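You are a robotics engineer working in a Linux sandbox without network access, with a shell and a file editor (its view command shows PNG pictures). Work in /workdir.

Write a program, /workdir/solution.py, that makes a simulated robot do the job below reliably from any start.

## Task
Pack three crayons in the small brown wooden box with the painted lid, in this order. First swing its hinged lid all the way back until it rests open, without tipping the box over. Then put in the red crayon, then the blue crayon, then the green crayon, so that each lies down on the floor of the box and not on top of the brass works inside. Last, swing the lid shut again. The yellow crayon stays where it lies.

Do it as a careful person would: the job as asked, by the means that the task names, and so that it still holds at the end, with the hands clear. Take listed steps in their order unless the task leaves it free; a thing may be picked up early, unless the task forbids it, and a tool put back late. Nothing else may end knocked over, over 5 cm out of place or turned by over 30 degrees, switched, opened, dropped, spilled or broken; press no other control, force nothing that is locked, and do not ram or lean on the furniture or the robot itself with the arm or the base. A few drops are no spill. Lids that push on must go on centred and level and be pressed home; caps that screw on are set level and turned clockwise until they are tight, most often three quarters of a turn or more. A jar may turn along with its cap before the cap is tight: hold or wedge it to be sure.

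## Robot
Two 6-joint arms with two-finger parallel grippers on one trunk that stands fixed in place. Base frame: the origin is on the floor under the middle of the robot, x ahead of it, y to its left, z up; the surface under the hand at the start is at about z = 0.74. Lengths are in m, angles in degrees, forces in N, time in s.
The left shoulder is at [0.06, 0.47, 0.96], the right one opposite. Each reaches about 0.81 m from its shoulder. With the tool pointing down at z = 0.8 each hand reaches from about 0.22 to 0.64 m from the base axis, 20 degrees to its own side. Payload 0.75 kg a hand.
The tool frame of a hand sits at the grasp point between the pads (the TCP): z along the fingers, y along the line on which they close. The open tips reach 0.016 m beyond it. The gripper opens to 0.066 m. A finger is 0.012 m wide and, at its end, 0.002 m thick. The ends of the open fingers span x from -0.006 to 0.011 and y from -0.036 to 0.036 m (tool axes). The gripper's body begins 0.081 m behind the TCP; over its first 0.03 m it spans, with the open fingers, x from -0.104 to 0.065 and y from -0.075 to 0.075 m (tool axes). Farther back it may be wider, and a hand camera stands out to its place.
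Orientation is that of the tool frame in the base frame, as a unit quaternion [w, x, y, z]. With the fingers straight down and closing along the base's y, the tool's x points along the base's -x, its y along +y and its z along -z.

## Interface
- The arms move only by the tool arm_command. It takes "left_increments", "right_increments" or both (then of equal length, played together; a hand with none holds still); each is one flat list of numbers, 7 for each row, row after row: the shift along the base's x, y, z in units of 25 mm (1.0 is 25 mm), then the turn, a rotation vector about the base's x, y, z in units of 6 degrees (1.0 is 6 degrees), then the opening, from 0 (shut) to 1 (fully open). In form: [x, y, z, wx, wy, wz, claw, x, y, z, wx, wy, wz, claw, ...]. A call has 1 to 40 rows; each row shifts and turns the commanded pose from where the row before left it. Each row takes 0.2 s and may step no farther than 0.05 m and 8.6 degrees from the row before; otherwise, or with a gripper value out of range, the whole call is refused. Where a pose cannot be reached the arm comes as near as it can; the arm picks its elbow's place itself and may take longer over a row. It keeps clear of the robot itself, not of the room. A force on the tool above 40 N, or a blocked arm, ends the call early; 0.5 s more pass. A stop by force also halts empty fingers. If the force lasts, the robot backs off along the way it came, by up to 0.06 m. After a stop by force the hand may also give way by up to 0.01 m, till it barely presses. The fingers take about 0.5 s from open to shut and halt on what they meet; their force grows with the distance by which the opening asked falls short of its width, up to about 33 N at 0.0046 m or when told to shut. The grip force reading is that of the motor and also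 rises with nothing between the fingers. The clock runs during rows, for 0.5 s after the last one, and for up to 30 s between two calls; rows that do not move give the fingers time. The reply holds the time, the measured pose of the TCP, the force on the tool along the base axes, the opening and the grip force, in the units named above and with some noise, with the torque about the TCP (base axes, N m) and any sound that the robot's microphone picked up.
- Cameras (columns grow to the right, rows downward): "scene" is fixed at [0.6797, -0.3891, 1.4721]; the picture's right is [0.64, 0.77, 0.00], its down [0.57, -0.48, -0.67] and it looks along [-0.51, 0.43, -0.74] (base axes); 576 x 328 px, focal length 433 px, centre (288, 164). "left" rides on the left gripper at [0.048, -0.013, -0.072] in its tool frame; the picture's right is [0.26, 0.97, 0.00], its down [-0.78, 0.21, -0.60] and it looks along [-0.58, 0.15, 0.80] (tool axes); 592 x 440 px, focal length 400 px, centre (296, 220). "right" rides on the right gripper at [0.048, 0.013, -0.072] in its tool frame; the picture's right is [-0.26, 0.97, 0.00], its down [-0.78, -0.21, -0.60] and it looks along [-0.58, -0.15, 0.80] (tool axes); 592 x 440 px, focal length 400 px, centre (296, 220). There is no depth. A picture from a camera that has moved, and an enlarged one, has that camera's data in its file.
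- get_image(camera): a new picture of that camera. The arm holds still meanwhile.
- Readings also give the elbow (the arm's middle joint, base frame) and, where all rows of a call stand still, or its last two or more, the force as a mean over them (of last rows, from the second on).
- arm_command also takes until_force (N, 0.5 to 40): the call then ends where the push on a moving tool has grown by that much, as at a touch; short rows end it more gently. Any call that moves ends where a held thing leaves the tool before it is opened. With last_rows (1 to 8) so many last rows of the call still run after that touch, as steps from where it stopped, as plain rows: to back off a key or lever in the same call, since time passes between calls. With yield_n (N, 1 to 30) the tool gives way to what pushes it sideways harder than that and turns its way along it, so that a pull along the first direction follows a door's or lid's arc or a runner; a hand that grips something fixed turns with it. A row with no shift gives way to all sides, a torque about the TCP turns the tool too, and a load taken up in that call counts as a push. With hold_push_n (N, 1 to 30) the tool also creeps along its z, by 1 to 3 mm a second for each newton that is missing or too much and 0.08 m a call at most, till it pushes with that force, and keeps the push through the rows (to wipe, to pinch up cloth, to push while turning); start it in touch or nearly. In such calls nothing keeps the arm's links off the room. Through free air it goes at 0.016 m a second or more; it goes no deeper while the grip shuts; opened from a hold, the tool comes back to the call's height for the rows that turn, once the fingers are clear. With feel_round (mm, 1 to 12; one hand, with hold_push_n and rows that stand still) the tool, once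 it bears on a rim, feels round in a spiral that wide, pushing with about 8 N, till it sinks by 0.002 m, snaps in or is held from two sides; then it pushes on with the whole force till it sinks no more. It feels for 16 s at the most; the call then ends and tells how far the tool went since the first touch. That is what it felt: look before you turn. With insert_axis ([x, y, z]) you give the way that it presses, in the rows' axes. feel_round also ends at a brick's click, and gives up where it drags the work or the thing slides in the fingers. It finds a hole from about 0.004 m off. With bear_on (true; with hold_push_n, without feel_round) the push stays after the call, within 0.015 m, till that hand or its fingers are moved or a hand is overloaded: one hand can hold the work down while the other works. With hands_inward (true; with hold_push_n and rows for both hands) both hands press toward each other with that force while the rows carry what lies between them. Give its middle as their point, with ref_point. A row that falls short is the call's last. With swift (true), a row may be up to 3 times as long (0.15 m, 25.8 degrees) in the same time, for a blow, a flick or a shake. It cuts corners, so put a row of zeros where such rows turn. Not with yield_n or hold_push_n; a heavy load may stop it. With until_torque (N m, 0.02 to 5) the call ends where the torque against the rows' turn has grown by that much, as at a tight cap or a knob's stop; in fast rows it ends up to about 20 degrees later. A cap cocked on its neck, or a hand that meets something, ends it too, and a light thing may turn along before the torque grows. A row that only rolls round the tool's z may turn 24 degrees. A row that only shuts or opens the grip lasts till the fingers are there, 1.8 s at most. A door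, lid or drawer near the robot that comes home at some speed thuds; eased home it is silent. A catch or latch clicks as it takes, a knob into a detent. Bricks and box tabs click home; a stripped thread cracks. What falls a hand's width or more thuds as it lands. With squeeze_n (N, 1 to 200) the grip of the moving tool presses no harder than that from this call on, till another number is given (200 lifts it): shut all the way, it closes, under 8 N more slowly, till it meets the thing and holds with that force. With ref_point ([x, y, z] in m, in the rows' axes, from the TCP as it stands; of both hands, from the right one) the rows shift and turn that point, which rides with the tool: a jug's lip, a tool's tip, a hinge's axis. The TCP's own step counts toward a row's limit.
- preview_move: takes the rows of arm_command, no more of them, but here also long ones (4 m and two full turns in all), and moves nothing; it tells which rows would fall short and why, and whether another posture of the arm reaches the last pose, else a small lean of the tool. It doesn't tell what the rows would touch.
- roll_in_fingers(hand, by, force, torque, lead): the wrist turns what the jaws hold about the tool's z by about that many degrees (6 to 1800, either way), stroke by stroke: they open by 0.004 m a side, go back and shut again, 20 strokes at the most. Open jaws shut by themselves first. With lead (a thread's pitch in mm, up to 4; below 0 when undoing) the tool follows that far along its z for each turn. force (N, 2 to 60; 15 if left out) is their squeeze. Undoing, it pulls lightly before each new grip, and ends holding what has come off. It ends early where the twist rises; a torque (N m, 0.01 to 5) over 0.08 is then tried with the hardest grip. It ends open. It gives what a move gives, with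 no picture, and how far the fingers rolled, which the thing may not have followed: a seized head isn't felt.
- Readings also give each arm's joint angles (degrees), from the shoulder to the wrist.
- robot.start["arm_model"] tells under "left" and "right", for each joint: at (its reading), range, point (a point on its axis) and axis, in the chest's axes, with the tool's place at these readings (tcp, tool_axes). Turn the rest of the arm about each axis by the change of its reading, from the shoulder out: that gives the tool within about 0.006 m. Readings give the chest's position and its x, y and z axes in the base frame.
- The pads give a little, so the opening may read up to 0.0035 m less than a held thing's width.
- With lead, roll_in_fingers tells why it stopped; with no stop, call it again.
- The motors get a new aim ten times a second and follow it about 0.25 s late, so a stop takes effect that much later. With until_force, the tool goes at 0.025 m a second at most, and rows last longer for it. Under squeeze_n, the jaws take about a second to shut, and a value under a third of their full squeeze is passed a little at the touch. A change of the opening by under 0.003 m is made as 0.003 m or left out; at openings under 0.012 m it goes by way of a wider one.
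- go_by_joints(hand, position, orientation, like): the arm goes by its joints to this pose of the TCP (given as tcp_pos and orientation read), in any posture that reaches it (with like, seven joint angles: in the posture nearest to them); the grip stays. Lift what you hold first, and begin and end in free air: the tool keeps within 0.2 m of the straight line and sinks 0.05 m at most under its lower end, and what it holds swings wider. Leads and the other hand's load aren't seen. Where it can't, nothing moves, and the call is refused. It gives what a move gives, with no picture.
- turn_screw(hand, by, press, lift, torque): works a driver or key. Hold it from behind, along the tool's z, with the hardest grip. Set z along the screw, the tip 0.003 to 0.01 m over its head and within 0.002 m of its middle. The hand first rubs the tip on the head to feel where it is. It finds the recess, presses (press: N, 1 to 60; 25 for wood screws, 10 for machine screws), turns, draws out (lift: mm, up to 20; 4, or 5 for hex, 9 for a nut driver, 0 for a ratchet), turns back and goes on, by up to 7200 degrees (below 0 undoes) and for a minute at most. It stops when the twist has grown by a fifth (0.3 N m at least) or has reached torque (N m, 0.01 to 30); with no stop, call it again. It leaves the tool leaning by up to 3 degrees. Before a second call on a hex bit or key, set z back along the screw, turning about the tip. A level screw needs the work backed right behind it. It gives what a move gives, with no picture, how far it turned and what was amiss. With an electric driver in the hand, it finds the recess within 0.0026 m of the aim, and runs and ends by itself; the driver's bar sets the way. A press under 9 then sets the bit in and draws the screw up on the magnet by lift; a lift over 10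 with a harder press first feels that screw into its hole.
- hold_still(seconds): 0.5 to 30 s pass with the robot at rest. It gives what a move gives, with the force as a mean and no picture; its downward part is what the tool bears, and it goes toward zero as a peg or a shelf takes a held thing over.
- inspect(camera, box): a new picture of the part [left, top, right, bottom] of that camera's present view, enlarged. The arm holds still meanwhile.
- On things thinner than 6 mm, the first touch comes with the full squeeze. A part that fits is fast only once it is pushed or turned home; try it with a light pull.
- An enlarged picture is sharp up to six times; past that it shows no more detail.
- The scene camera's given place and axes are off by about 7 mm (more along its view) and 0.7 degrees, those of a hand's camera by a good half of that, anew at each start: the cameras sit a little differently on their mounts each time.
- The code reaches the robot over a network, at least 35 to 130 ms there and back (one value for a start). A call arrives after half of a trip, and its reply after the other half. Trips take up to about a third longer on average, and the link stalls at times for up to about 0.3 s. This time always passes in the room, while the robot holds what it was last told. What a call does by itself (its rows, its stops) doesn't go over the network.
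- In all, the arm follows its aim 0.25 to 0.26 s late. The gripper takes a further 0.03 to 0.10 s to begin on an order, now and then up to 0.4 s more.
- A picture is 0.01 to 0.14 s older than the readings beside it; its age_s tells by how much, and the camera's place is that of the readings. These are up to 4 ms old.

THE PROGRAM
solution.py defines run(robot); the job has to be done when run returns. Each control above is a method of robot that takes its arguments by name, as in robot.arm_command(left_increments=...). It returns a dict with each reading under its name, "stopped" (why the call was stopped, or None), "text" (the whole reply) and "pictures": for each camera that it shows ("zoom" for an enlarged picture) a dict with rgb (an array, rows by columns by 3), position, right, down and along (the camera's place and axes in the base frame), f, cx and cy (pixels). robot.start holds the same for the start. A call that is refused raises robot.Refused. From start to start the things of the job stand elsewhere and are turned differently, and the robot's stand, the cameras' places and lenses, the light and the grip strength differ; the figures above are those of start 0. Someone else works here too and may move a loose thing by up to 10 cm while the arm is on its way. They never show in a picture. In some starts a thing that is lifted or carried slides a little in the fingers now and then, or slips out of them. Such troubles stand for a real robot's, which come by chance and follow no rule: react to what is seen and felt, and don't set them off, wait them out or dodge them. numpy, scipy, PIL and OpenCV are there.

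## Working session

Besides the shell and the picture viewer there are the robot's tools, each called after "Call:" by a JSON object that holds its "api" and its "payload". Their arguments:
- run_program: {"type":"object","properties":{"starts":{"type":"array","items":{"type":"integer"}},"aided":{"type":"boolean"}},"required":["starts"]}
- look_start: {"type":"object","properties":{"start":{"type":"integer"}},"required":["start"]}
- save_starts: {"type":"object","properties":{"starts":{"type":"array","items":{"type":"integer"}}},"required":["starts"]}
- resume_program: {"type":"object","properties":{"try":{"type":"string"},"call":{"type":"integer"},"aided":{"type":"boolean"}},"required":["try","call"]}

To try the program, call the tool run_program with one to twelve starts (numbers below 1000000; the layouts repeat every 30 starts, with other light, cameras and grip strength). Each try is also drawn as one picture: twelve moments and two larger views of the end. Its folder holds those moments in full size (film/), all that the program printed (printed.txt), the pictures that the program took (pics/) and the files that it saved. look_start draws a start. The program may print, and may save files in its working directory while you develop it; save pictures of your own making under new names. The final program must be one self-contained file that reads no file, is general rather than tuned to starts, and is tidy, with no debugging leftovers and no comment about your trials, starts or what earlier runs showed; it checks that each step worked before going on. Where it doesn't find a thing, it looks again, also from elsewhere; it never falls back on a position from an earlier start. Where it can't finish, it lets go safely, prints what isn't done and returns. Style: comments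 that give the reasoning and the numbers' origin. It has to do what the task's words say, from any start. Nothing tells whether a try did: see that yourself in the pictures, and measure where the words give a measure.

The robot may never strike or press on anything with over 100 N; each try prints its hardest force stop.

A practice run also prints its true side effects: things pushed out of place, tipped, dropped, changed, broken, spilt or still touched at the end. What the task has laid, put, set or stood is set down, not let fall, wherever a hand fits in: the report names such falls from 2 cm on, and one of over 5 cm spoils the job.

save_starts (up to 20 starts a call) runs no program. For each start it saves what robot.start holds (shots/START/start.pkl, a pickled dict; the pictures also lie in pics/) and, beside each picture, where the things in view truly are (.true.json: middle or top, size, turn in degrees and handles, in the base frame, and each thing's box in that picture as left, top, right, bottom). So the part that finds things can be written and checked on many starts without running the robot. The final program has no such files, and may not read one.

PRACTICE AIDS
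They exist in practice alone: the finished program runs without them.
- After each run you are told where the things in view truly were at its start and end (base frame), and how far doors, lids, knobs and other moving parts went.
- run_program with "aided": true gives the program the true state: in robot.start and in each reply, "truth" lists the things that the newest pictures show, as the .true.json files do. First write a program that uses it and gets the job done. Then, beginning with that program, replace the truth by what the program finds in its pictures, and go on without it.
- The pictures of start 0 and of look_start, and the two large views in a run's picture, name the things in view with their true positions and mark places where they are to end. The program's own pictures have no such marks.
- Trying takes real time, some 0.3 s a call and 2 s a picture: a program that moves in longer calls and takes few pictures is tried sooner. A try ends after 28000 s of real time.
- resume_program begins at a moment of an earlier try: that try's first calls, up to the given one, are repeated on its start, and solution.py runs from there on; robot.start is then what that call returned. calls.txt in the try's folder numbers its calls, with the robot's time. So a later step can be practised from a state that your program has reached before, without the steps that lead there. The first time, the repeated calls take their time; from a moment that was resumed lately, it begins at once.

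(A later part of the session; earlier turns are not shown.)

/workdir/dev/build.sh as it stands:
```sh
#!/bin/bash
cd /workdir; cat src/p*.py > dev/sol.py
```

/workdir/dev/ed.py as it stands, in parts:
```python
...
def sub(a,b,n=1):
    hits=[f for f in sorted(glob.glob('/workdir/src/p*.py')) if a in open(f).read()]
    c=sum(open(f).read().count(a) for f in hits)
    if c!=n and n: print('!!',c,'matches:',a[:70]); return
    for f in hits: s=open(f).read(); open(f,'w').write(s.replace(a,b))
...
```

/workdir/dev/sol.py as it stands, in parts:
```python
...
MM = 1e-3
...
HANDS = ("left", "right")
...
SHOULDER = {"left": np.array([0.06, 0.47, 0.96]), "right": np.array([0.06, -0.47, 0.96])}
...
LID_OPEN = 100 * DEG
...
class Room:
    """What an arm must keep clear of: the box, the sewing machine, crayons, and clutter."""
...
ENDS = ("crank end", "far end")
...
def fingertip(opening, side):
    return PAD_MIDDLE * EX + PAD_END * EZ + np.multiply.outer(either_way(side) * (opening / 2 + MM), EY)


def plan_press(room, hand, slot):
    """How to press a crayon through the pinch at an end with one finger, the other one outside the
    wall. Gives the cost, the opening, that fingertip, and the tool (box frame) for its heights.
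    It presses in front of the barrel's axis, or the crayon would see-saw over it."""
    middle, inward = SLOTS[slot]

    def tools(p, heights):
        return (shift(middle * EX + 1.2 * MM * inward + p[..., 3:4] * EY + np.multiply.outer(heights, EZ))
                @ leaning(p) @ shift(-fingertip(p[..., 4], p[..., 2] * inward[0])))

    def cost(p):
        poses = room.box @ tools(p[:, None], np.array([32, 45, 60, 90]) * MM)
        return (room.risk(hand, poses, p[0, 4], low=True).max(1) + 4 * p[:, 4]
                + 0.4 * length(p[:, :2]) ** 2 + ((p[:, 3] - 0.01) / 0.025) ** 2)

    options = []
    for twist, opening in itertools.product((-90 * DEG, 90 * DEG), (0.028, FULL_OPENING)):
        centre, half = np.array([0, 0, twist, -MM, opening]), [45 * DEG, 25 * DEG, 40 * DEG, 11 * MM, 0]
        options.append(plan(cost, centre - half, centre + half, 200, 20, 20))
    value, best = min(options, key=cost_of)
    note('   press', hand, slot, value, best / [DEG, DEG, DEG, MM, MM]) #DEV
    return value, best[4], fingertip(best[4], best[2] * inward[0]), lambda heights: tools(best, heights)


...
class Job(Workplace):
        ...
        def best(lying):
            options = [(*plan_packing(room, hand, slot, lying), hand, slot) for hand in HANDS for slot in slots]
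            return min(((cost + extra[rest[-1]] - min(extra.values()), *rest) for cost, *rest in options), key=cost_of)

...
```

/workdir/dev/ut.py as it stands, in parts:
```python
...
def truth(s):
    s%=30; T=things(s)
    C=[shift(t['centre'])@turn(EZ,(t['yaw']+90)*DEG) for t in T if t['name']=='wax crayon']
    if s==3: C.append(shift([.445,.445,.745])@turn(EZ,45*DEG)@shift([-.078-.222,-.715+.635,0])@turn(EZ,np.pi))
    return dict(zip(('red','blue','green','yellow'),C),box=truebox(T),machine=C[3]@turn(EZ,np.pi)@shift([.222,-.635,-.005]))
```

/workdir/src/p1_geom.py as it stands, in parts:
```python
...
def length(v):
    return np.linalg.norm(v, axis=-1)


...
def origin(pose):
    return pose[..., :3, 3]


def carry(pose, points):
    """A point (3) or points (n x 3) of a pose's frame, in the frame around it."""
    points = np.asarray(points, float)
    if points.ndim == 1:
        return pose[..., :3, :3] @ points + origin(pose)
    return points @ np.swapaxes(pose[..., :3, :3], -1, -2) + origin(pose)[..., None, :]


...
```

```bash
cd /workdir; sed -n 301,600p src/p7_job.py; cat dev/t_pack.py
```

```text
                options.append((planner(room, hand, angle, end)[0] + 0.5 * extra, hand, planner, end))
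                if options[-1][0] < 0.5 + 0.5 * extra:
                    return options[-1][1:]
        return min(options, key=cost_of)[1:]

    def swing_lid(self, goal):
        """One attempt at a part of the lid's way; tells whether the lid is at the goal afterwards."""
        hand, planner, end = self.plan_lid(goal)
        if hand != self.surveyor:
            views = self.survey_box(hand)
            self.machine = find_machine(self.first_views + views, self.machine)
            note('machine', machine=self) #DEV
        start = self.belief.lid()
        cost, tools = planner(self.room(), hand, start, end)
        note(planner.__name__, hand, cost, start / DEG, end / DEG) #DEV
        if cost > TOO_COSTLY:
            raise Setback("no hand can get at the lid")
        try:
            (self.pinch_lid if planner is plan_pinch else self.push_lid)(hand, tools, start, end)
        except Setback as why:
            print("Lid:", why)
            self.back_out()
        self.survey_box(hand, 5.0, np.linspace(start, end, 2 + int(abs(end - start) / (14 * DEG))))
        return self.belief.lid() > LID_OPEN - 2 * DEG if goal else self.belief.lid() < 1.2 * DEG

    def approach_box(self, hand, tool, opening=None):
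        """Go to a pose given in the box frame, making sure on the way that the box is still there."""
        box = self.belief.box()
        clear = max(TABLE_Z + 0.24 - origin(box @ tool)[2], 0.03)
        for goal in (raised(hand, box @ tool, clear), box @ tool):
            self.travel(hand, goal, opening)
            self.track_box(self.close_up(carry(box, 0.08 * EZ), 0.17), 0.3)
            if length(carry(self.belief.box(), corners(BODY)) - carry(box, corners(BODY))).max() > 0.012:
                raise Setback("the box has been moved")

    def pinch_lid(self, hand, tools, start, end):
        """Pinch the tab from its sides, where it can swivel between the pads, and follow its arc."""
        arm = self.arms[hand]
        self.approach_box(hand, backed_off(tools(start), STAND_OFF), TAB_OPENING)
        self.track_box(self.picture(hand), 0.3)
        path = self.belief.box() @ tools(np.linspace(start, end, 12))
        arm.move(backed_off(path[0], [0.026, 0.016]))
        arm.move(path[0], CREEPING)
        arm.settle(path[0])
        arm.grip(0, squeeze_n=12)
        note('tab width', arm.width, miss=(arm, path[0])) #DEV
        if not 0.03 < arm.width < 0.046:
            raise Setback("the fingers missed the tab")
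        arm.move(path[1:], 5 * MM, touching=True)
        arm.grip(TAB_OPENING)
        arm.move(backed_off(arm.tool(), STAND_OFF))

    def push_lid(self, hand, tools, start, end):
        """Push the lid round with shut fingers; at either stop ease it home with 4 mm to spare."""
        arm = self.arms[hand]
        self.approach_box(hand, backed_off(tools(start, PUSH_GAP), STAND_OFF), 0)
        box = self.belief.box()
        path = box @ tools(np.linspace(start, end, 12))
        arm.move(box @ tools(start, PUSH_GAP))
        arm.move(path[:-1], 6 * MM, touching=True)
        arm.move(box @ tools(end, -4 * MM), 2 * MM, touching=True)
        note('pushed', miss=(arm, box @ tools(end, -4 * MM))) #DEV
        arm.move(backed_off(box @ tools(end, PUSH_GAP), [0, STAND_OFF]))

    # -- the crayons --------------------------------------------------------

    def free_slots(self):
        return [slot for slot, (middle, _) in SLOTS.items()
                if all(length(origin(pose) - middle) > 0.03 for pose in self.packed.values())]

    def is_packed(self, colour):
        """Whether the crayon just measured lies on the floor: there its axis is 25 mm over the
        table, on the lowest part of the works 39 mm."""
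        pose = inverse(self.belief.box()) @ self.crayon()
        ends = carry(pose, along_crayon([-38, 38]))
        if (distance_to(HOLLOW, ends) < 0).all() and ends[:, 2].max() < 32 * MM:
            self.packed[colour] = pose
        return colour in self.packed

    def hanging_at(self):
        """The end at which the crayon just measured hangs in the pinch, if it does."""
        ends = carry(inverse(self.belief.box()) @ self.crayon(), along_crayon([-30, 30]))
        for slot in ENDS:
            if np.abs(ends[:, 0] - SLOTS[slot][0][0]).max() < 9 * MM and ends[:, 2].mean() < 52 * MM:
                return slot
        return None

    def pack(self, colour):
        """Look where a crayon is, and tell whether it is packed; if not, bring it a step nearer."""
        if self.held is not None:
            self.lay_down(self.taken_from)
        if self.expected is None or not self.measure_in_box(colour, *self.expected):
            self.locate_crayon(colour)
        self.expected = None
        if self.is_packed(colour):
            return True
        if self.hanging_at():
            self.press_home(self.hanging_at())
        else:
            self.fetch(colour)
        return False

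    def fetch(self, colour):
        """Bring the crayon just measured into the easiest free slot, or first to a handier place."""
        room, crayon, slots = self.room(without=colour), self.crayon(), self.free_slots()
        # An end is worth its press only when the long strips are taken or hard to get at.
        extra = {slot: 1 + min(plan_press(room, hand, slot)[0] for hand in HANDS) if slot in ENDS else 0
                 for slot in slots}

        def best(lying):
            options = [(*plan_packing(room, hand, slot, lying), hand, slot) for hand in HANDS for slot in slots]
            return min(((cost + extra[rest[-1]] - min(extra.values()), *rest) for cost, *rest in options), key=cost_of)

        cost, hold, roll, hand, slot = best(crayon)
        note('direct', colour, cost, hand, slot, hold / [1, DEG, MM], roll / DEG) #DEV
        if cost > 1.3:
            easier, hold_then, _, taker, _ = best(None)
            if easier + 0.7 < cost and self.relay(colour, room, crayon, taker, hold_then, cost - easier):
                return
        if cost > TOO_COSTLY:
            raise Setback(f"no hand can bring the {colour} crayon into the box")
        if hand != self.surveyor:
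            self.survey_box(hand, 0.3)
        self.take(colour, hand, hold, roll)
        self.put_in(hand, slot)

    def relay(self, colour, room, crayon, taker, hold, worth):
        """Lay a crayon where it can be taken with a better hold, if that costs less than it is worth."""
        self.park()
        views = self.first_views[:2] + [self.picture("scene")]
        cost, hold, roll, spot, giver = min(
            ((*plan_relay(room, hand, crayon, taker, hold, views), hand) for hand in HANDS), key=cost_of)
        note('relay', cost, giver, taker, hold / [1, DEG, MM], roll / DEG, crayon_place(spot)) #DEV
        if cost > min(worth, TOO_COSTLY):
            return False
        self.take(colour, giver, hold, roll)
        self.lay_down(spot)
        return True

    def take(self, colour, hand, hold, roll):
        arm, held = self.arms[hand], held_crayon(hold)
        in_box = origin(self.crayon())[2] > TABLE_Z + 0.015
        self.travel(hand, backed_off(gripping(self.crayon(), held, roll), STAND_OFF), CRAYON_OPENING)
        view = self.picture(hand)
        self.belief.loosen("crayon", [2 * MM, 2 * MM, 0, DEG, 0])
        share = self.belief.see_crayon(view, colour, seen=self.shown_in_box(view) if in_box else None)
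        note('hover', share, crayon=self) #DEV
        if not share:
            raise Setback(f"the {colour} crayon is not where it was")
        grasp = gripping(self.crayon(), held, roll)
        arm.move(backed_off(grasp, [0.026, 0.014]))
        arm.settle(backed_off(grasp, 0.014), 1.5 * MM)
        # Aiming 2 mm too low lets the table itself set the depth of the grasp.
        arm.move(shift(-2 * MM * EZ) @ grasp, CREEPING, touching=True)
        note('down', miss=(arm, grasp)) #DEV
        arm.grip(0, squeeze_n=30)
        note('grip', arm.width, miss=(arm, grasp)) #DEV
        if not 7 * MM < arm.width < 12.5 * MM:
            raise Setback(f"the fingers missed the {colour} crayon")
        self.loose.pop(colour, None)
        self.carried, self.taken_from = colour, self.crayon()
        self.held = shift(carry(inverse(arm.tool()), origin(grasp)) * [1, 0, 1]) @ held
        arm.move(backed_off(grasp, STAND_OFF))

    def check_hold(self, hand):
        """Measure the crayon between the fingers anew, since it may have slid on the way."""
        arm, view = self.arms[hand], self.picture(hand)
        if arm.width < CRAYON_RADIUS:
            raise Setback(f"the {self.carried} crayon slipped out of the fingers")
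        trial = self.belief.copy()
        trial.reset("crayon", 0, [5 * MM, 0.4 * MM, 2.5 * MM, 0.6 * DEG, 4 * DEG])
        share = trial.see_crayon(view, self.carried, lambda x: trial.tool(hand, view.q, x) @ self.held)
        if share:
            self.held = self.held @ crayon_pose(trial.get("crayon"))
        note('hold', share, trial.get("crayon") / [MM, MM, MM, DEG, DEG], held=(self, arm)) #DEV
        view.hide(carry(inverse(self.belief.mount(hand)) @ self.held, corners(CRAYON)), 3)
        return view

    def let_go(self, arm, opening):
        arm.grip(opening)
        self.held = None

    def lay_down(self, pose):
        """Set the held crayon down in this pose."""
        hand, = self.out
        arm = self.arms[hand]
        self.travel(hand, backed_off(gripping(pose, self.held, 0), STAND_OFF))
        self.check_hold(hand)
        tool = gripping(pose, self.held, 0)
        arm.move(backed_off(tool, 0.012))
        arm.move(shift(-2 * MM * EZ) @ tool, CREEPING, touching=True)
        note('laid', miss=(arm, tool)) #DEV
        self.let_go(arm, CRAYON_OPENING)
        self.loose[self.carried] = pose
        arm.move(backed_off(tool, STAND_OFF))

    def put_in(self, hand, slot):
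        """Slide the held crayon into a slot till its point stands on the floor, and let go."""
        arm = self.arms[hand]

        def tools():
            return gripping(way_in(slot, entry), self.held, entry[2])

        self.expected = hand, slot
        cost, entry = plan_entry(self.room(), hand, slot, self.held)
        note('entry', cost, entry / [1, DEG, DEG, MM]) #DEV
        self.approach_box(hand, tools()[0])
        self.track_box(self.check_hold(hand), 0.3)
        arm.move(self.belief.box() @ tools()[:2])
        arm.settle(self.belief.box() @ tools()[1])
        self.track_box(self.check_hold(hand), 0.3)
        path = self.belief.box() @ tools()
        arm.move(path[2:], 2 * MM, touching=True)
        note('inserted', miss=(arm, path[-1]), held=(self, arm), peek=self) #DEV
        self.let_go(arm, RELEASE_OPENING)
        arm.move(backed_off(arm.tool(), STAND_OFF))

    def press_home(self, slot):
        """Press the crayon that hangs at an end down to the floor. Under the 20 N of an ordinary
        push fit it eases through the pinch by a millimetre or two in each 8 s."""
        cost, opening, tip, tools, hand = min(
            ((*plan_press(self.room(), hand, slot), hand) for hand in HANDS),
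            key=lambda option: option[0] + 0.5 * (option[-1] != self.surveyor))
        if cost > TOO_COSTLY:
            raise Setback("no hand can press the crayon down")
        arm, self.expected = self.arms[hand], (hand, slot)

        def height():
            return carry(arm.tool(), tip)[2] - TABLE_Z

        if hand != self.surveyor:
            self.survey_box(hand, 0.3)
        self.approach_box(hand, tools(0.095), opening)
        box = self.belief.box()
        arm.move(box @ tools(0.062))
        arm.settle(box @ tools(0.06))
        arm.move(box @ tools(0.046), 2 * MM, touching=True)
        force = 20
        arm.bear_down(box @ tools(height()), tip, np.linspace(0, force, 15))
        for _ in range(30):
            before = height()
            arm.bear_down(box @ tools(before), tip, [force] * 40)
            note('press', force, carry(inverse(box) @ arm.tool(), tip) / MM) #DEV
            if before - height() < 0.4 * MM:
                if before < 0.036 or force > 25:
                    break
                force += 4
        arm.move(box @ tools(0.095))

    # -- all of it ----------------------------------------------------------

    def persist(self, attempt, *arguments):
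        """Repeat an attempt until it reports that its step is done."""
        for _ in range(8):
            try:
                if attempt(*arguments):
                    return True
            except Setback as why:
                print("Setback:", why)
                self.back_out()
        return False

    def do(self):
        """Do the steps in their order; gives those that are left undone."""
        steps = [("open the lid", self.swing_lid, LID_OPEN),
                 *((f"pack the {colour} crayon", self.pack, colour) for colour in COLOURS[:3]),
                 ("shut the lid", self.swing_lid, 0.0)]
        with contextlib.suppress(Setback):
            self.get_ready()
            while steps and self.persist(*steps[0][1:]):
                print("Done:", steps.pop(0)[0])
        with contextlib.suppress(Setback):
            if self.held is not None:
                self.lay_down(self.taken_from)
            self.park()
        return [step[0] for step in steps]


def run(robot):
    undone = Job(robot).do()
    if undone:
        print("Not done:", ", ".join(undone))
from ut import *
for s in eval(sys.argv[1]):
    tr=truth(s); room=Room(tr['box'],LID_OPEN,tr['machine'],[tr[c] for c in('yellow',)],[tr[c] for c in('red','blue','green')]); t=time.time()
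    o=f'{s:2d}'; H=[h for h in HANDS if length((origin(tr['box'])-SHOULDER[h])[:2])<.8]
    for sl in ENDS:
        v,b,h=min(((plan_packing(room,h,sl)[0],plan_packing.last,h) for h in H),key=cost_of)
        o+=f' |{sl[:2]} {h[0]} {min(v,99):4.1f}'
        v,op,T,h=min(((*plan_press(room,h,sl),h) for h in H),key=cost_of)
        o+=f' P{h[0]} {v:.1f} {"open" if op else "shut"}'
    print(o,flush=True)
```

```bash
cd /workdir/dev; cat > t_press.py <<'E'
from ut import *
for s in eval(sys.argv[1]):
    tr=truth(s); room=Room(tr['box'],LID_OPEN,tr['machine'],[tr[c] for c in('yellow',)],[tr[c] for c in('red','blue','green')]); t=time.time()
    o=f'{s:2d}'; H=[h for h in HANDS if length((origin(tr['box'])-SHOULDER[h])[:2])<.8]
    for sl in ENDS:
        v,op,tip,T,h=min(((*plan_press(room,h,sl),h) for h in H),key=cost_of)
        P=T(0.032)
        o+=f' | {sl[:2]} {h[0]} {v:.1f} op {op/MM:.0f} tips {(carry(P,tip)/MM).round()} {(carry(P,tip*[1,-1,1])/MM).round()}'
    print(o,flush=True)
E
OMP_NUM_THREADS=1 python t_press.py 'range(0,30,2)'; cat ../src/p4*.py; cat exp.py | head -60
```

```text
 0 | cr r 5.9 op 28 tips [66. -4. 32.] [38.  6. 29.] | fa r 5.5 op 66 tips [-66. -10.  32.] [-17.  37.  41.]
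 2 | cr r 5.4 op 28 tips [66. -8. 32.] [39.  5. 31.] | fa r 4.8 op 66 tips [-66.  -3.  32.] [-15.  42.  30.]
 4 | cr r 6.8 op 28 tips [ 66. -10.  32.] [40.  5. 29.] | fa l 7.1 op 28 tips [-66.  -3.  32.] [-37.  -4.  25.]
 6 | cr r 6.4 op 28 tips [66. -5. 32.] [38.  5. 29.] | fa r 8.0 op 28 tips [-66.  -1.  32.] [-37.   6.  28.]
 8 | cr r 6.4 op 28 tips [ 66. -11.  32.] [41.  5. 29.] | fa r 6.0 op 28 tips [-66. -12.  32.] [-41.   5.  29.]
10 | cr r 5.6 op 66 tips [66. -6. 32.] [ 17. -51.  19.] | fa l 10.5 op 28 tips [-66. -11.  32.] [-40.   2.  40.]
12 | cr l 8.3 op 28 tips [66.  5. 32.] [40. -7. 42.] | fa l 12.3 op 66 tips [-66. -10.  32.] [-13. -51.  20.]
14 | cr r 10.5 op 66 tips [66. -1. 32.] [14. 43. 32.] | fa r 9.2 op 66 tips [-66.   9.  32.] [ 1.  7. 42.]
16 | cr r 12.7 op 28 tips [ 66. -12.  32.] [42.  5. 29.] | fa l 9.3 op 28 tips [-66. -12.  32.] [-40.   1.  41.]
18 | cr l 5.5 op 28 tips [66. -4. 32.] [38.  6. 29.] | fa r 4.6 op 66 tips [-66.  -7.  32.] [-18.  39.  45.]
20 | cr r 8.7 op 28 tips [66. -8. 32.] [ 44. -28.  26.] | fa l 8.9 op 28 tips [-66. -12.  32.] [-45. -33.  27.]
22 | cr l 6.8 op 28 tips [66.  2. 32.] [37.  0. 25.] | fa l 5.5 op 28 tips [-66. -11.  32.] [-40.   5.  31.]
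24 | cr l 6.2 op 28 tips [66. -6. 32.] [38.  5. 28.] | fa l 6.3 op 28 tips [-66.  -3.  32.] [-37.   5.  27.]
26 | cr l 6.9 op 28 tips [66. -0. 32.] [37. -4. 25.] | fa l 7.1 op 28 tips [-66.  -5.  32.] [-37.  -3.  25.]
28 | cr l 6.9 op 28 tips [66.  3. 32.] [37.  2. 25.] | fa l 5.4 op 28 tips [-66. -11.  32.] [-41.   5.  31.]


# ---------------------------------------------------------------------------
# One Kalman estimate of the cameras' and arms' errors and of where things are
# ---------------------------------------------------------------------------

# What is left of an arm's error after constant joint offsets; it fades over
# about this much joint travel.
STRAY = np.array([1.5 * MM] * 3 + [0.35 * DEG] * 3)
STRAY_TRAVEL = 60 * DEG
BOX_GUESS = [0.02, 0.02, 8 * DEG]   # how far off a search by colour may be


class Belief:
    def __init__(self):
        # The spreads are those that the robot's description gives.
        spreads = {"scene": [7 * MM, 7 * MM, 12 * MM] + [0.6 * DEG] * 3,
                   "box": [0] * 3, "lid": [0], "crayon": [0] * 5}
        for hand in HANDS:
            spreads[hand, "mount"] = [4 * MM] * 3 + [0.35 * DEG] * 3
            spreads[hand, "joints"] = np.array([1, 1, 1.2, 2.5, 2.5, 3]) * DEG
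            spreads[hand, "stray"] = STRAY
        ends = np.cumsum([len(spread) for spread in spreads.values()])
        self.part = {name: slice(end - len(spreads[name]), end) for name, end in zip(spreads, ends)}
        self.mean = np.zeros(ends[-1])
        self.cov = np.diag(np.concatenate(list(spreads.values())) ** 2)
        self.last_q = {}
        # The joints' errors tilt the hand by degrees, but leave the fingertips within millimetres.
        for hand in HANDS:
            part = self.part[hand, "joints"]
            slope = tcp_slope(hand, joints(hand, shift([0.4, SHOULDER[hand][1] / 4, 0.9]) @ DOWN)) / (8 * MM)
            self.cov[part, part] = np.linalg.inv(np.linalg.inv(self.cov[part, part]) + slope @ slope.T)

    def get(self, name, x=None):
        return (self.mean if x is None else x)[self.part[name]]

    def reset(self, name, value, spread):
        part = self.part[name]
        self.mean[part], self.cov[part], self.cov[:, part] = value, 0, 0
        self.loosen(name, spread)

    def loosen(self, name, spread):
        self.cov[self.part[name], self.part[name]] += np.diag(np.square(spread))

    def copy(self):
        return copy.deepcopy(self)

    def adopt(self, other):
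        self.mean, self.cov = other.mean, other.cov

    def arm_moved(self, hand, q):
        kept = np.exp(-length(q - self.last_q.get(hand, q)) / STRAY_TRAVEL)
        part, self.last_q[hand] = self.part[hand, "stray"], q
        self.mean[part] *= kept
        self.cov[part] *= kept
        self.cov[:, part] *= kept
        self.loosen((hand, "stray"), STRAY * np.sqrt(1 - kept ** 2))

    def tool(self, hand, q, x=None):
        """Where the tool truly is at these joint readings."""
        return forward(hand, q + self.get((hand, "joints"), x)) @ small_motion(self.get((hand, "stray"), x))

    def readings(self, hand, tool):
        """The joint readings at which the tool truly is in this pose."""
        stray = small_motion(self.get((hand, "stray")))
        return joints(hand, tool @ inverse(stray)) - self.get((hand, "joints"))

    def mount(self, hand, x=None):
        return nominal_mount(hand) @ small_motion(self.get((hand, "mount"), x))

    def camera(self, view, x=None):
        if view.camera == "scene":
            return view.stated @ small_motion(self.get("scene", x))
        return self.tool(view.camera, view.q, x) @ self.mount(view.camera, x)

    def box(self, x=None):
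        return on_table(self.get("box", x))

    def lid(self, x=None):
        return self.get("lid", x)[0]

    def absorb(self, view, outline, tolerance=0.3 * MM, least=0.5):
        """Update from a picture if enough of the outline fits; gives the share that does."""
        mean, cov, share, count = fit_outline(view, outline, self.mean, self.cov, tolerance)
        if share < least or count < 15:
            return 0.0
        self.mean, self.cov = mean, cov
        return share

    def see_fingers(self, view):
        outline = rigid_outline(view, lambda x: inverse(self.mount(view.camera, x)), finger_edges)
        return self.absorb(view, outline, 0.05 * MM, 0.6)

    def see_box(self, view):
        return self.absorb(view, box_outline(view, lambda x: inverse(self.camera(view, x)) @ self.box(x),
                                             self.lid), 0.45 * MM)

    def see_crayon(self, view, colour, frame=lambda x: np.eye(4), seen=None):
        """The crayon's place counts in the given frame; seen tells which base points show."""
        def pose(x):
            return frame(x) @ crayon_pose(self.get("crayon", x))

        return self.absorb(view, rigid_outline(
            view, lambda x: inverse(self.camera(view, x)) @ pose(x), lambda eye: crayon_edges(colour, eye),
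            lambda x, points: seen(carry(pose(x), points)) if seen else True), 0.4 * MM, 0.4)


def mask_fingers(view, mount, opening):
    for finger in both_fingers(np.vstack([FINGER_END, FINGER_WAIST, FINGER_ROOT]), opening):
        view.hide(carry(inverse(mount), finger), 3)


def mask_robot(view, postures, machine):
    """Mark what the deck, the arms (hand: joint angles) and the sewing machine cover in a scene picture."""
    to_camera, cube = inverse(view.pose), corners(block((-1, 1), (-1, 1), (-1, 1))) / MM

    def cover(points):
        local = carry(to_camera, points)
        if (local[:, 2] > 0.05).any():
            view.hide(local[local[:, 2] > 0.05], 2)

    cover(lattice(DECK, (8, 20, 2)))
    if machine is not None:
        cover(carry(machine, corners(grown(MACHINE_HEAD, -10 * MM))))
    for hand, q in postures.items():
        tool = forward(hand, q)
        for finger in both_fingers(np.vstack([FINGER_END, FINGER_ROOT]), FULL_OPENING):
            cover(carry(tool, np.vstack([finger, finger * [1, 0, 1]])))
        for *centre, radius in gripper_spheres(hand):
            cover(carry(tool, centre + 0.85 * radius * cube))
        for end in (SHOULDER[hand], carry(tool, -WRIST_TO_TCP * EZ)):
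            cover(np.vstack([spot + 25 * MM * cube for spot in np.linspace(end, elbow(hand, q), 6)]))
import harness, sol
from sol import *
SKIP=True
def state(job,arm,tag):
    R=job.robot; R.get_image(camera=arm.hand); T1=R.truth; 
    if sum(t['name']=='music box' for t in T1)==0: R.get_image(camera='scene')
    B,tilt=harness.tbox(R.truth); b=[t for t in R.truth if t['name']=='music box'][0]
    o=f"box {b['centre']} {b['yaw']} {tilt} |"
    for t in R.truth:
        if t['name']=='wax crayon' and length(origin(B)-t['centre'])<.15:
            if not(SKIP and abs(carry(inverse(B),t["centre"])[1])>.035): o+=f" {harness.fmt((carry(inverse(B),t['centre'])/MM).round(1))} yaw {(t['yaw']+90-b['yaw']+180)%360-180:.0f} tilt {t['tilt']} z {harness.fmt((np.array(t['foot_top_z'])-.74)/MM)} |"
    if job.held is not None: o+=' believed tip '+harness.fmt((carry(inverse(job.belief.box())@arm.tool()@job.held,CRAYON_HALF*EX)/MM).round(1))
    sol.print(tag,*o.split('|'))
def at(job,x,y,z,head,slope,roll=0):
    return job.belief.box()@gripping(shift(np.array([x,y,z])*MM)@turn(EZ,head*DEG)@turn(EY,slope*DEG)@shift(-CRAYON_HALF*EX),job.held,roll*DEG)
def probe1(job):
    h='left'; arm=job.arms[h]; H=180
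    job.approach_box(h,inverse(job.belief.box())@at(job,-20,-3,90,H,35))
    job.track_box(job.check_hold(h),.3)
    arm.move(at(job,-20,-3,50,H,35)); arm.settle(at(job,-20,-3,50,H,35)); job.track_box(job.check_hold(h),.3)
    state(job,arm,'hover')
    arm.move(at(job,-20,-3,23,H,35),CREEPING,True); state(job,arm,'teeth')
    arm.move(at(job,-20,-3,50,H,42)); arm.move(at(job,-30,-38,50,H,42)); arm.settle(at(job,-30,-40,45,H,42)); job.track_box(job.check_hold(h),.5); arm.settle(at(job,-30,-40,45,H,42))
    state(job,arm,'hover front')
    arm.move(at(job,-30,-40.5,23,H,42),CREEPING,True); state(job,arm,'front')
    job.let_go(arm,RELEASE_OPENING); arm.move(backed_off(arm.tool(),.04)); state(job,arm,'dropped')
def go_in(job,h,x,y,H,slope,roll):
    arm=job.arms[h]; r=roll*np.sign(np.cos(H*DEG))
    job.approach_box(h,inverse(job.belief.box())@at(job,x,y-8,95,H,slope,r))
    job.track_box(job.check_hold(h),.3)
    arm.move(at(job,x,y-3,58,H,slope,r)); arm.settle(at(job,x,y-1,55,H,slope,r)); job.track_box(job.check_hold(h),.3)
    arm.move(at(job,x,y,38,H,slope,r),CREEPING); return arm,r
def probe2(job):
    arm,r=go_in(job,'right',22,36,-3,26,56)
    state(job,arm,'low')
    arm.move(at(job,22,36,25,-3,26,r),2*MM,True); state(job,arm,'in')
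    job.let_go(arm,RELEASE_OPENING); arm.move(backed_off(arm.tool(),.05)); state(job,arm,'dropped')
    job.locate_crayon('blue'); job.survey_box('left',2); job.take('blue','left',np.array([1,3*DEG,-.031]),0); harness.snap(job,'blue')
    probe3(job)
def probe3(job):
    arm,r=go_in(job,'left',-21,40,180,26,50)
    state(job,arm,'low')
    arm.move(at(job,-21,41,30,179,26,r),2*MM,True); state(job,arm,'on A')
    arm.move(at(job,-21,34.5,29,179,26,r),2*MM,True); state(job,arm,'wedged')
    arm.move(at(job,-21,41,27,180,26,-35),2*MM,True); state(job,arm,'at wall')
    job.let_go(arm,RELEASE_OPENING); arm.move(backed_off(arm.tool(),.05)); state(job,arm,'dropped')
def tip(job,x,y,z,lx,ly,tw):
    return job.belief.box()@shift(np.array([x,y,z])*MM)@leaning(np.array([lx,ly,tw])*DEG)@shift(-PAD_MIDDLE*EX-PAD_END*EZ)
def probe4(job):
    h='left'; arm=job.arms[h]; L=(0,-27,TW)
    job.approach_box(h,inverse(job.belief.box())@tip(job,55,-8,90,*L),0)
    arm.move(tip(job,64,-8,55,*L)); arm.settle(tip(job,66,-8,52,*L)); state(job,arm,'hover')
    for z in (42,38,35,32,29,26):
        arm.move(tip(job,66,-8,z,*L),2*MM,True); F=job.robot.log[-1][2]['left_contact_force']
        state(job,arm,f'z {z} F {F} tip {(carry(inverse(job.belief.box())@arm.tool(),PAD_MIDDLE*EX+PAD_END*EZ)/MM).round()}')
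    arm.move(tip(job,55,-8,90,*L)); state(job,arm,'after')
TW=-90
def vx(job,x,y,z,head,slope,roll):
    T=turn(EZ,head*DEG)@turn(EY,slope*DEG); P=carry(T@turn(EX,roll*DEG),corners(CRAYON))
    return job.belief.box()@gripping(shift(np.array([x,y,z])*MM-P[P[:,2].argmin()])@T,job.held,roll*DEG)
```

```bash
cd /workdir/dev; cat ed.py; cat > /tmp/e1.py <<'E'
from ed import *
sub("fingertip(p[..., 4], p[..., 2] * inward[0])","fingertip(p[..., 4], -p[..., 2] * inward[0])")
sub("fingertip(best[4], best[2] * inward[0])","fingertip(best[4], -best[2] * inward[0])")
sub("for _ in range(8):\n            try:","for _ in range(12):\n            try:")
E
PYTHONPATH=. python /tmp/e1.py; ./build.sh; OMP_NUM_THREADS=1 python t_press.py 'range(0,30,1)'
```

```text
import glob
def sub(a,b,n=1):
    hits=[f for f in sorted(glob.glob('/workdir/src/p*.py')) if a in open(f).read()]
    c=sum(open(f).read().count(a) for f in hits)
    if c!=n and n: print('!!',c,'matches:',a[:70]); return
    for f in hits: s=open(f).read(); open(f,'w').write(s.replace(a,b))
def between(a,b,new):
    for f in sorted(glob.glob('/workdir/src/p*.py')):
        s=open(f).read()
        if a in s:
            i=s.index(a); j=s.index(b,i) if b else len(s); open(f,'w').write(s[:i]+new+s[j:]); return
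    print('!! no',a)
 0 | cr r 0.4 op 28 tips [66.  5. 32.] [93. -8. 30.] | fa l 0.3 op 28 tips [-66.   6.  32.] [-93.  -5.  29.]
 1 | cr l 0.4 op 28 tips [66.  5. 32.] [93. -8. 28.] | fa l 3.8 op 28 tips [-66.   4.  32.] [-91.   5.  48.]
 2 | cr r 0.3 op 28 tips [66.  6. 32.] [92. -8. 30.] | fa l 0.3 op 28 tips [-66.   6.  32.] [-93.  -6.  29.]
 3 | cr l 65.1 op 28 tips [66.  3. 32.] [88. -2. 51.] | fa l 0.4 op 28 tips [-66.   3.  32.] [-95.   3.  28.]
 4 | cr l 0.7 op 28 tips [66. -3. 32.] [ 94. -10.  40.] | fa l 0.3 op 28 tips [-66.   5.  32.] [-95.  -3.  29.]
 5 | cr l 0.3 op 28 tips [66.  6. 32.] [92. -8. 30.] | fa l 0.3 op 28 tips [-66.   5.  32.] [-95.  -3.  29.]
 6 | cr r 1.3 op 66 tips [66.  2. 32.] [118. -42.  37.] | fa r 0.3 op 28 tips [-66.   5.  32.] [-94.  -4.  29.]
 7 | cr l 0.3 op 28 tips [66.  6. 32.] [93. -8. 29.] | fa l 1.4 op 28 tips [-66.   3.  32.] [-92.   4.  46.]
 8 | cr r 0.6 op 28 tips [66.  3. 32.] [94. -8. 30.] | fa l 0.3 op 28 tips [-66.   4.  32.] [-95.  -3.  29.]
 9 | cr r 0.5 op 66 tips [66.  4. 32.] [133.   4.  23.] | fa l 1.2 op 66 tips [-66.   1.  32.] [-125.  -29.   19.]
10 | cr r 3.6 op 66 tips [66.  0. 32.] [113.  37.  64.] | fa r 0.4 op 28 tips [-66.   4.  32.] [-96.   4.  29.]
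11 | cr l 0.8 op 28 tips [66. -2. 32.] [93. -9. 41.] | fa l 0.3 op 28 tips [-66.   5.  32.] [-94.  -5.  29.]
12 | cr l 0.5 op 66 tips [66.  3. 32.] [133.   3.  23.] | fa r 5.9 op 66 tips [-66. -10.  32.] [-133.   -5.   23.]
13 | cr r 1.3 op 28 tips [66. -3. 32.] [93. -7. 44.] | fa r 0.3 op 28 tips [-66.   5.  32.] [-94.  -5.  29.]
14 | cr l 54.2 op 66 tips [66. 10. 32.] [125.  13.  66.] | fa r 0.4 op 28 tips [-66.   5.  32.] [-95.   2.  28.]
15 | cr l 0.5 op 66 tips [66.  4. 32.] [133.   5.  24.] | fa l 8.6 op 28 tips [-66. -11.  32.] [-91.  -9.  49.]
16 | cr r 29.0 op 28 tips [66. -4. 32.] [89.  2. 50.] | fa r 0.4 op 28 tips [-66.   4.  32.] [-96.   5.  29.]
17 | cr l 36.3 op 66 tips [66. 10. 32.] [134.  11.  33.] | fa r 1.1 op 28 tips [-66.  10.  32.] [-95.  11.  24.]
18 | cr r 0.3 op 28 tips [66.  6. 32.] [92. -8. 30.] | fa l 0.3 op 28 tips [-66.   5.  32.] [-94.  -4.  29.]
19 | cr l 0.4 op 28 tips [66.  5. 32.] [93. -8. 28.] | fa l 0.5 op 28 tips [-66.   5.  32.] [-94.  -4.  30.]
20 | cr l 0.8 op 66 tips [66.  7. 32.] [126. -24.  38.] | fa r 0.3 op 28 tips [-66.   4.  32.] [-95.  -4.  29.]
21 | cr l 0.5 op 66 tips [66.  3. 32.] [133.  -5.  25.] | fa r 25.0 op 66 tips [-66. -11.  32.] [-124.  -33.   59.]
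22 | cr l 0.3 op 28 tips [66.  5. 32.] [93. -8. 30.] | fa l 0.3 op 28 tips [-66.   6.  32.] [-93.  -6.  30.]
23 | cr l 15.3 op 66 tips [ 66. -12.  32.] [131.   1.  19.] | fa r 0.4 op 28 tips [-66.   5.  32.] [-95.   5.  27.]
24 | cr l 0.3 op 28 tips [66.  6. 32.] [93. -8. 30.] | fa l 0.3 op 28 tips [-66.   5.  32.] [-95.  -3.  29.]
25 | cr l 0.4 op 28 tips [66.  3. 32.] [94. -8. 29.] | fa r 42.0 op 66 tips [-66.   9.  32.] [-127.   18.   61.]
26 | cr l 0.6 op 66 tips [66.  5. 32.] [118. -37.  43.] | fa l 0.4 op 28 tips [-66.   2.  32.] [-94.  -9.  32.]
27 | cr r 0.7 op 28 tips [66. -0. 32.] [94. -8. 39.] | fa r 0.3 op 28 tips [-66.   3.  32.] [-95.   0.  29.]
28 | cr l 0.3 op 28 tips [66.  7. 32.] [92. -8. 30.] | fa l 0.6 op 28 tips [-66.  -1.  32.] [-93.   1.  45.]
29 | cr r 0.3 op 28 tips [66.  6. 32.] [92. -8. 31.] | fa l 0.3 op 28 tips [-66.   5.  32.] [-94.  -5.  29.]
```

Call:
{"api": "run_program", "payload": {"starts": [0], "aided": true}}

```text
start 0: the program ran to its end; ended at 511 s after 181 calls; force stops 0; side effects: none; picture: runs/022_start0/film.png
truly, at the start (base frame, m): music box lid middle [0.454, 0.03, 0.816], turned to -0.0 degrees (shut 0.0, open 100.0); wax crayon middle [0.328, -0.197, 0.745], turned 22.0 degrees; music box middle [0.455, 0.031, 0.775], turned -37.0 degrees; wax crayon middle [0.321, 0.222, 0.745], turned 128.0 degrees; wax crayon middle [0.278, 0.091, 0.745], turned -180.0 degrees; sewing run button middle [0.505, -0.21, 0.93], slid to -0.0 (shut 0.0, open 0.003); presser foot middle [0.571, -0.164, 0.858], slid to 0.0003 (shut 0.0, open 0.016); music box crank middle [0.542, -0.013, 0.769], turned to -0.0 degrees (shut 0.0, open 360.0); wax crayon middle [0.33, 0.32, 0.745], turned 90.0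 degrees; wool ball middle [0.483, 0.324, 0.764], turned 91.0 degrees; sewing machine middle [0.552, -0.315, 0.876], turned -90.0 degrees; wool ball middle [0.482, 0.418, 0.767], turned 90.0 degrees
truly, at the end (base frame, m): music box lid middle [0.462, 0.035, 0.816], turned to -0.0 degrees (shut 0.0, open 100.0); wax crayon middle [0.487, 0.07, 0.765], turned -127.0 degrees; music box middle [0.463, 0.036, 0.775], turned -37.0 degrees; wax crayon middle [0.436, 0.005, 0.765], turned 52.0 degrees; wax crayon middle [0.409, 0.075, 0.765], turned 143.0 degrees; stitch dial middle [0.485, -0.465, 0.9], turned to 0.0 degrees (shut 0.0, open 180.0); bobbin winder middle [0.56, -0.44, 1.014], slid to 0.0 (shut 0.0, open 0.02); sewing hand wheel middle [0.56, -0.534, 0.945], turned to 0.0 degrees (shut 0.0, open 360.0); sewing machine middle [0.552, -0.315, 0.876], turned -90.0 degrees; wax crayon middle [0.33, 0.32, 0.745], turned 90.0 degrees; sewing machine switch middle [0.456, -0.465, 0.77], turned to -10.0 degrees (shut -10.0, open 10.0); wool ball middle [0.482, 0.418, 0.767], turned 90.0 degrees; wool ball middle [0.483, 0.324, 0.764], turned 91.0 degrees; cotton reel middle [0.39, -0.6, 0.762], turned 90.0 degrees; cotton patch middle [0.37, 0.6, 0.74], its own corners [[0.27, 0.7, 0.74], [0.27, 0.5, 0.74], [0.47, 0.5, 0.74], [0.47, 0.7, 0.74]], 100% lying open; cotton reel middle [0.44, -0.6, 0.762], turned 90.0 degrees
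truly, parts that move: music box lid turns from 0 (shut) to 100 (open) degrees: -0 at the start, -0 to 100 on the way, -0 at the end; sewing run button slides from 0 (shut) to 3 (open) mm: -0 at the start, -0 to -0 on the way, -0 at the end; presser foot slides from 0 (shut) to 16 (open) mm: 0.3 at the start, 0.3 to 0.3 on the way, 0.3 at the end; music box crank turns from 0 (shut) to 360 (open) degrees: -0 at the start, -0.1 to -0 on the way, -0.1 at the end; wool winder crank turns from 0 (shut) to 360 (open) degrees: 0 at the start, 0 to 0 on the way, 0 at the end; winder cone turns from 0 (shut) to 360 (open) degrees: 0 at the start, 0 to 0 on the way, 0 at the end; sewing machine switch turns from -10 (shut) to 10 (open) degrees: -10 at the start, -10 to -10 on the way, -10 at the end; sewing needle bar slides from 0 (shut) to 22 (open) mm: 0.4 at the start, 0.4 to 0.4 on the way, 0.4 at the end
calls 182 cpu 87
```

```bash
cd /workdir; cut -c1-170 runs/022_start0/notes.txt | grep -v "track" | head -120
```

```text
  7 locate box 1.92 [0.867 0.861 0.978 0.888]
  7 notice red 0.991 [0.328 -0.21 0.745 1.92 0]
  7 notice blue 0.882 [0.329 0.217 0.745 3.78 0]
  7 notice green 0.8 [0.279 0.0841 0.745 4.72 0]
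  7 notice yellow 1 [0.337 0.308 0.745 3.1 0]
  7 snap swing_lid
  7    pinch left 0.439 [-5 -15 -86 6 6 -40 -6 -90 5 7]
 11 machine[0.536 -0.322 -4.31] true [0.552, -0.315, 0.876] 0.0
 11    pinch left 0.365 [-2 -14 -87 6 6 -41 -4 -90 5 7]
 11 plan_pinch left 0.365 0.156 55
 18   far 0.372 0
 22 tab width 0.0393 miss [-0.8 -0.4 -0.5] 0.5 F [10 -15.7 1.1]
 30 snap swing_lid
 30    push left 0.071 [36 -21 -88 -12 -35 -1 -10 0 -2 -33]
 30    push left 0.071 [36 -21 -88 -12 -35 -1 -10 0 -2 -33]
 30 plan_push left 0.071 53.9 100
 38 pushed miss [-1.3 -2.6 -0.5] 0.6 F [-11.8 6.8 -0.7]
 44 ## Done: open the lid
 44 snap pack
 47 notice red 1 [0.322 -0.2 0.745 1.88 0]
 47 on table red 0.778 inbox [49.6 -259 5 150 -0] err [-3.9 -2.8 0] yaw -2 dip -0/0
 47 notice green 0 None
 47 notice blue 0 None
 47 notice yellow 0 None
 47    press left crank end 1.23 [7.98 -25 -93.9 -3.36 28]
 47    press right crank end 0.392 [19.7 -3.5 -115 4.88 28]
 47    press left far end 0.289 [15.4 0.476 -69.4 5.08 28]
 47    press right far end 0.37 [25 3.37 110 5.84 28]
 47 direct red 0.423 right rear [-0.987 9.94 -35] 0.769
 49   far 0.934 0.755
 55 hover 1 inbox [48.8 -262 5 151 -0] err [-2.6 -4.3 0] yaw -1 dip -0/0
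 57 down miss [-0.2 -0 -0.9] 0.3 F [-5.7 -8.3 14.3]
 58 grip 0.0093 miss [0.2 0.3 -0.7] 0.2 F [0.2 -1.6 0.7]
 59 snap put_in
 59 entry 0.373 [0.868 38.2 38.5 46.7]
 64 hold 0.73 [0.0648 -0.0413 0.0137 0.0128 0.775] inbox [-10.6 25.1 126 2.9 37.5] err [-3.4 -4.4 -1.1] yaw 25 dip 37/51 true inbox [-10 26 127] z [93 160]
 64   far 0.35 0
 67 hold 0.784 [0.0306 -0.0413 -0.245 0.0207 0.225] inbox [2.1 31.9 84.7 3.8 38.1] err [-3.2 -5.1 -0.3] yaw 25 dip 38/52 true inbox [2 34 85] z [51 119]
 68 inserted box [457 31 -39] lid 100.3 /[100] err [-1.4 -8] -1.3 inbox [11.2 39.8 56.1 4.3 38.2] err [-3.1 -4.8 -0.9] yaw 26 dip 38/53 true inbox [10 37 57] z [23 90] mi
 72 snap pack
 77 in box red 0.938 inbox [-3.5 42.5 30.1 0.2 -1.2] err [-4.1 -1.7 5.1] yaw 0 dip -1/0 true inbox [-1 42 25] z [20 31]
 77 in box red [0.78 0.708] inbox [-1.9 35.1 25.2 -1.3 1.1] err [-5.4 -6 0.2] yaw -1 dip 1/0 true inbox [-1 42 25] z [20 31]
 77 ## Done: pack the red crayon
 77 snap pack
 81 notice blue 1 [0.318 0.222 0.745 3.84 0]
 81 on table blue 0.815 inbox [-226 60.4 5 -104 0] err [-0.2 -0.7 0] yaw 0 dip 0/0
 81 notice green 0.402 [0.283 0.0913 0.745 4.74 0]
 81 notice yellow 0.603 [0.297 0.318 0.745 6.1 0]
 81    press left crank end 1.32 [4.92 -25 -93.6 -4.84 28]
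 81    press right crank end 0.434 [25.2 -5.7 64.5 5.12 28]
 81    press left far end 0.294 [14.6 -0.825 -74.3 3.73 28]
 81    press right far end 0.393 [26.8 0.589 102 3.98 28]
 81 direct blue 0.425 left front [-0.586 12.2 -35] -0.00781
 88 hover 0.658 inbox [-226 61.6 5 -104 0] err [-0.3 -0.3 0] yaw 0 dip 0/0
 93 down miss [0.7 -0.2 -0.3] 0.1 F [2.5 -1.9 8.5]
 94 grip 0.0093 miss [0.4 -0 -0.1] 0.3 F [2.4 -0.7 0.7]
 95 snap put_in
 95 entry 0.335 [0.823 44.1 0.234 46.8]
100 hold 0.679 [-0.0335 0.0432 -0.0356 -0.0158 0.286] inbox [5.1 -29.8 131 -180 43.9] err [-0.7 -0.7 -0.8] yaw 0 dip 44/44 true inbox [6 -30 132] z [96 167]
100   far 0.225 0
104 hold 0.75 [0.00223 0.0213 -0.0641 -0.0113 0.207] inbox [-4.7 -38.1 85.8 -178 44.2] err [1.1 -0.1 0.8] yaw 2 dip 44/44 true inbox [-6 -40 85] z [49 120]
105 inserted box [462 35 -37] lid 100.2 /[100] err [-0.3 -0.9] 0.8 inbox [-11.9 -40.7 57.6 180 44.6] err [0.1 -0.7 2.6] yaw 1 dip 45/45 true inbox [-12 -41 55] z [20 91] 
109 snap pack
114   far 0.645 0.797
114 in box blue 1 inbox [-3.5 -41 29.3 -178 0.8] err [-0.7 0 4.3] yaw 2 dip 1/0 true inbox [-2 -41 25] z [20 31]
114 in box blue [0.926 0.963] inbox [-6.2 -41 31.3 180 -0.3] err [-1.6 1.3 6.3] yaw 1 dip -0/0 true inbox [-2 -41 25] z [20 31]
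114 ## Done: pack the blue crayon
114 snap pack
116 notice green 1 [0.277 0.0893 0.745 4.74 0]
116 on table green 1 inbox [-181 -68.3 5 -52.4 -0] err [0.5 -0.6 0] yaw 0 dip -0/0 true inbox [-180 -71 5] z [0 11]
116 notice yellow 0.622 [0.273 0.0888 0.745 4.72 0]
116    press left crank end 1.38 [5.16 -25 -94 -4.16 28]
116    press right crank end 0.446 [25.3 -7.18 66.7 4.33 28]
116    press left far end 0.292 [14.7 -0.429 -71.3 4.99 28]
116    press right far end 0.389 [26.3 2.87 107 4.93 28]
116 direct green 0.951 left far end [-1 5.76 -35] -1.78
119 hover 1 inbox [-182 -68 5 -52.2 0] err [0.3 -0.1 0] yaw 1 dip 0/0 true inbox [-180 -71 5] z [0 11]
122 down miss [2.5 -3 -1.1] 1.0 F [-2.7 5.3 5.9]
123 grip 0.0093 miss [2.2 -2.9 -1] 0.9 F [-0.9 -0.3 0.1]
124 snap put_in
124 entry 0.492 [0.68 47.6 0.798 47]
129 hold 0.655 [-0.0554 -0.0104 0.132 0.0098 0.262] inbox [-52.6 11.1 128 -89.6 47.2] err [-1.8 -2.5 0.5] yaw 1 dip 47/50 true inbox [-52 13 127] z [89 165]
129   far 0.315 0
134 hold 0 [0 0 0 0 0] inbox [-61.6 -1.7 87.7 -89.4 47.3] err [-1.8 -2.2 0.7] yaw 1 dip 47/50 true inbox [-61 -0 87] z [49 126]
134   far 0.251 0
135 inserted box [463 35 -37] lid 100.2 /[100] err [1 -0.5] 1.0 inbox [-65.9 -10 58.7 -89.6 47.5] err [-2.2 -1.3 0.7] yaw 1 dip 47/51 true inbox [-64 -9 58] z [20 97] mis
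139 snap pack
142   far 0.721 0.798
144 in box green 1 inbox [-67.9 1.2 34.2 -90 11.3] err [-0.7 0.3 -7.8] yaw 1 dip 11/23 true inbox [-67 -0 42] z [20 65]
144 in box green [0.828 0.901] inbox [-66.9 -0.4 38.7 -90.9 21.5] err [-0.7 -0.7 -3.3] yaw -0 dip 21/23 true inbox [-67 -0 42] z [20 65]
144    press left far end 0.293 [14 -0.655 -72.3 4.47 28]
144    press right far end 0.391 [26 1.76 104 4.25 28]
153 press 20 [-64.9 4.46 45.7]
154 press 20 [-65 4.58 43.2]
155 press 20 [-65 5.01 40.9]
156 press 20 [-65.2 5.37 38.9]
157 press 20 [-65.4 5.41 36.9]
158 press 20 [-66 5.48 31]
159 press 20 [-65.3 5.32 30.7]
160 snap pack
165   far 0.691 0.638
165 in box green 1 inbox [-67.6 -2.2 30.5 -88.1 -9.6] err [-1.9 -0.1 5.5] yaw 1 dip -10/0 true inbox [-67 -1 25] z [20 31]
165 in box green [0.914 1] inbox [-65.2 -3.9 27.8 -90.2 -0.8] err [-2.1 -2 2.8] yaw -1 dip -1/0 true inbox [-67 -1 25] z [20 31]
165 ## Done: pack the green crayon
165 snap swing_lid
165    push left 0.045 [-17 -13 106 -4 -34 -1 -16 4 -5 -33]
165    push left 0.045 [-17 -13 106 -4 -34 -1 -16 4 -5 -33]
165 plan_push left 0.045 101 0
174 pushed miss [3 1.1 3.6] 1.0 F [7.4 -9.2 11.7]
180 ## Done: shut the lid
```

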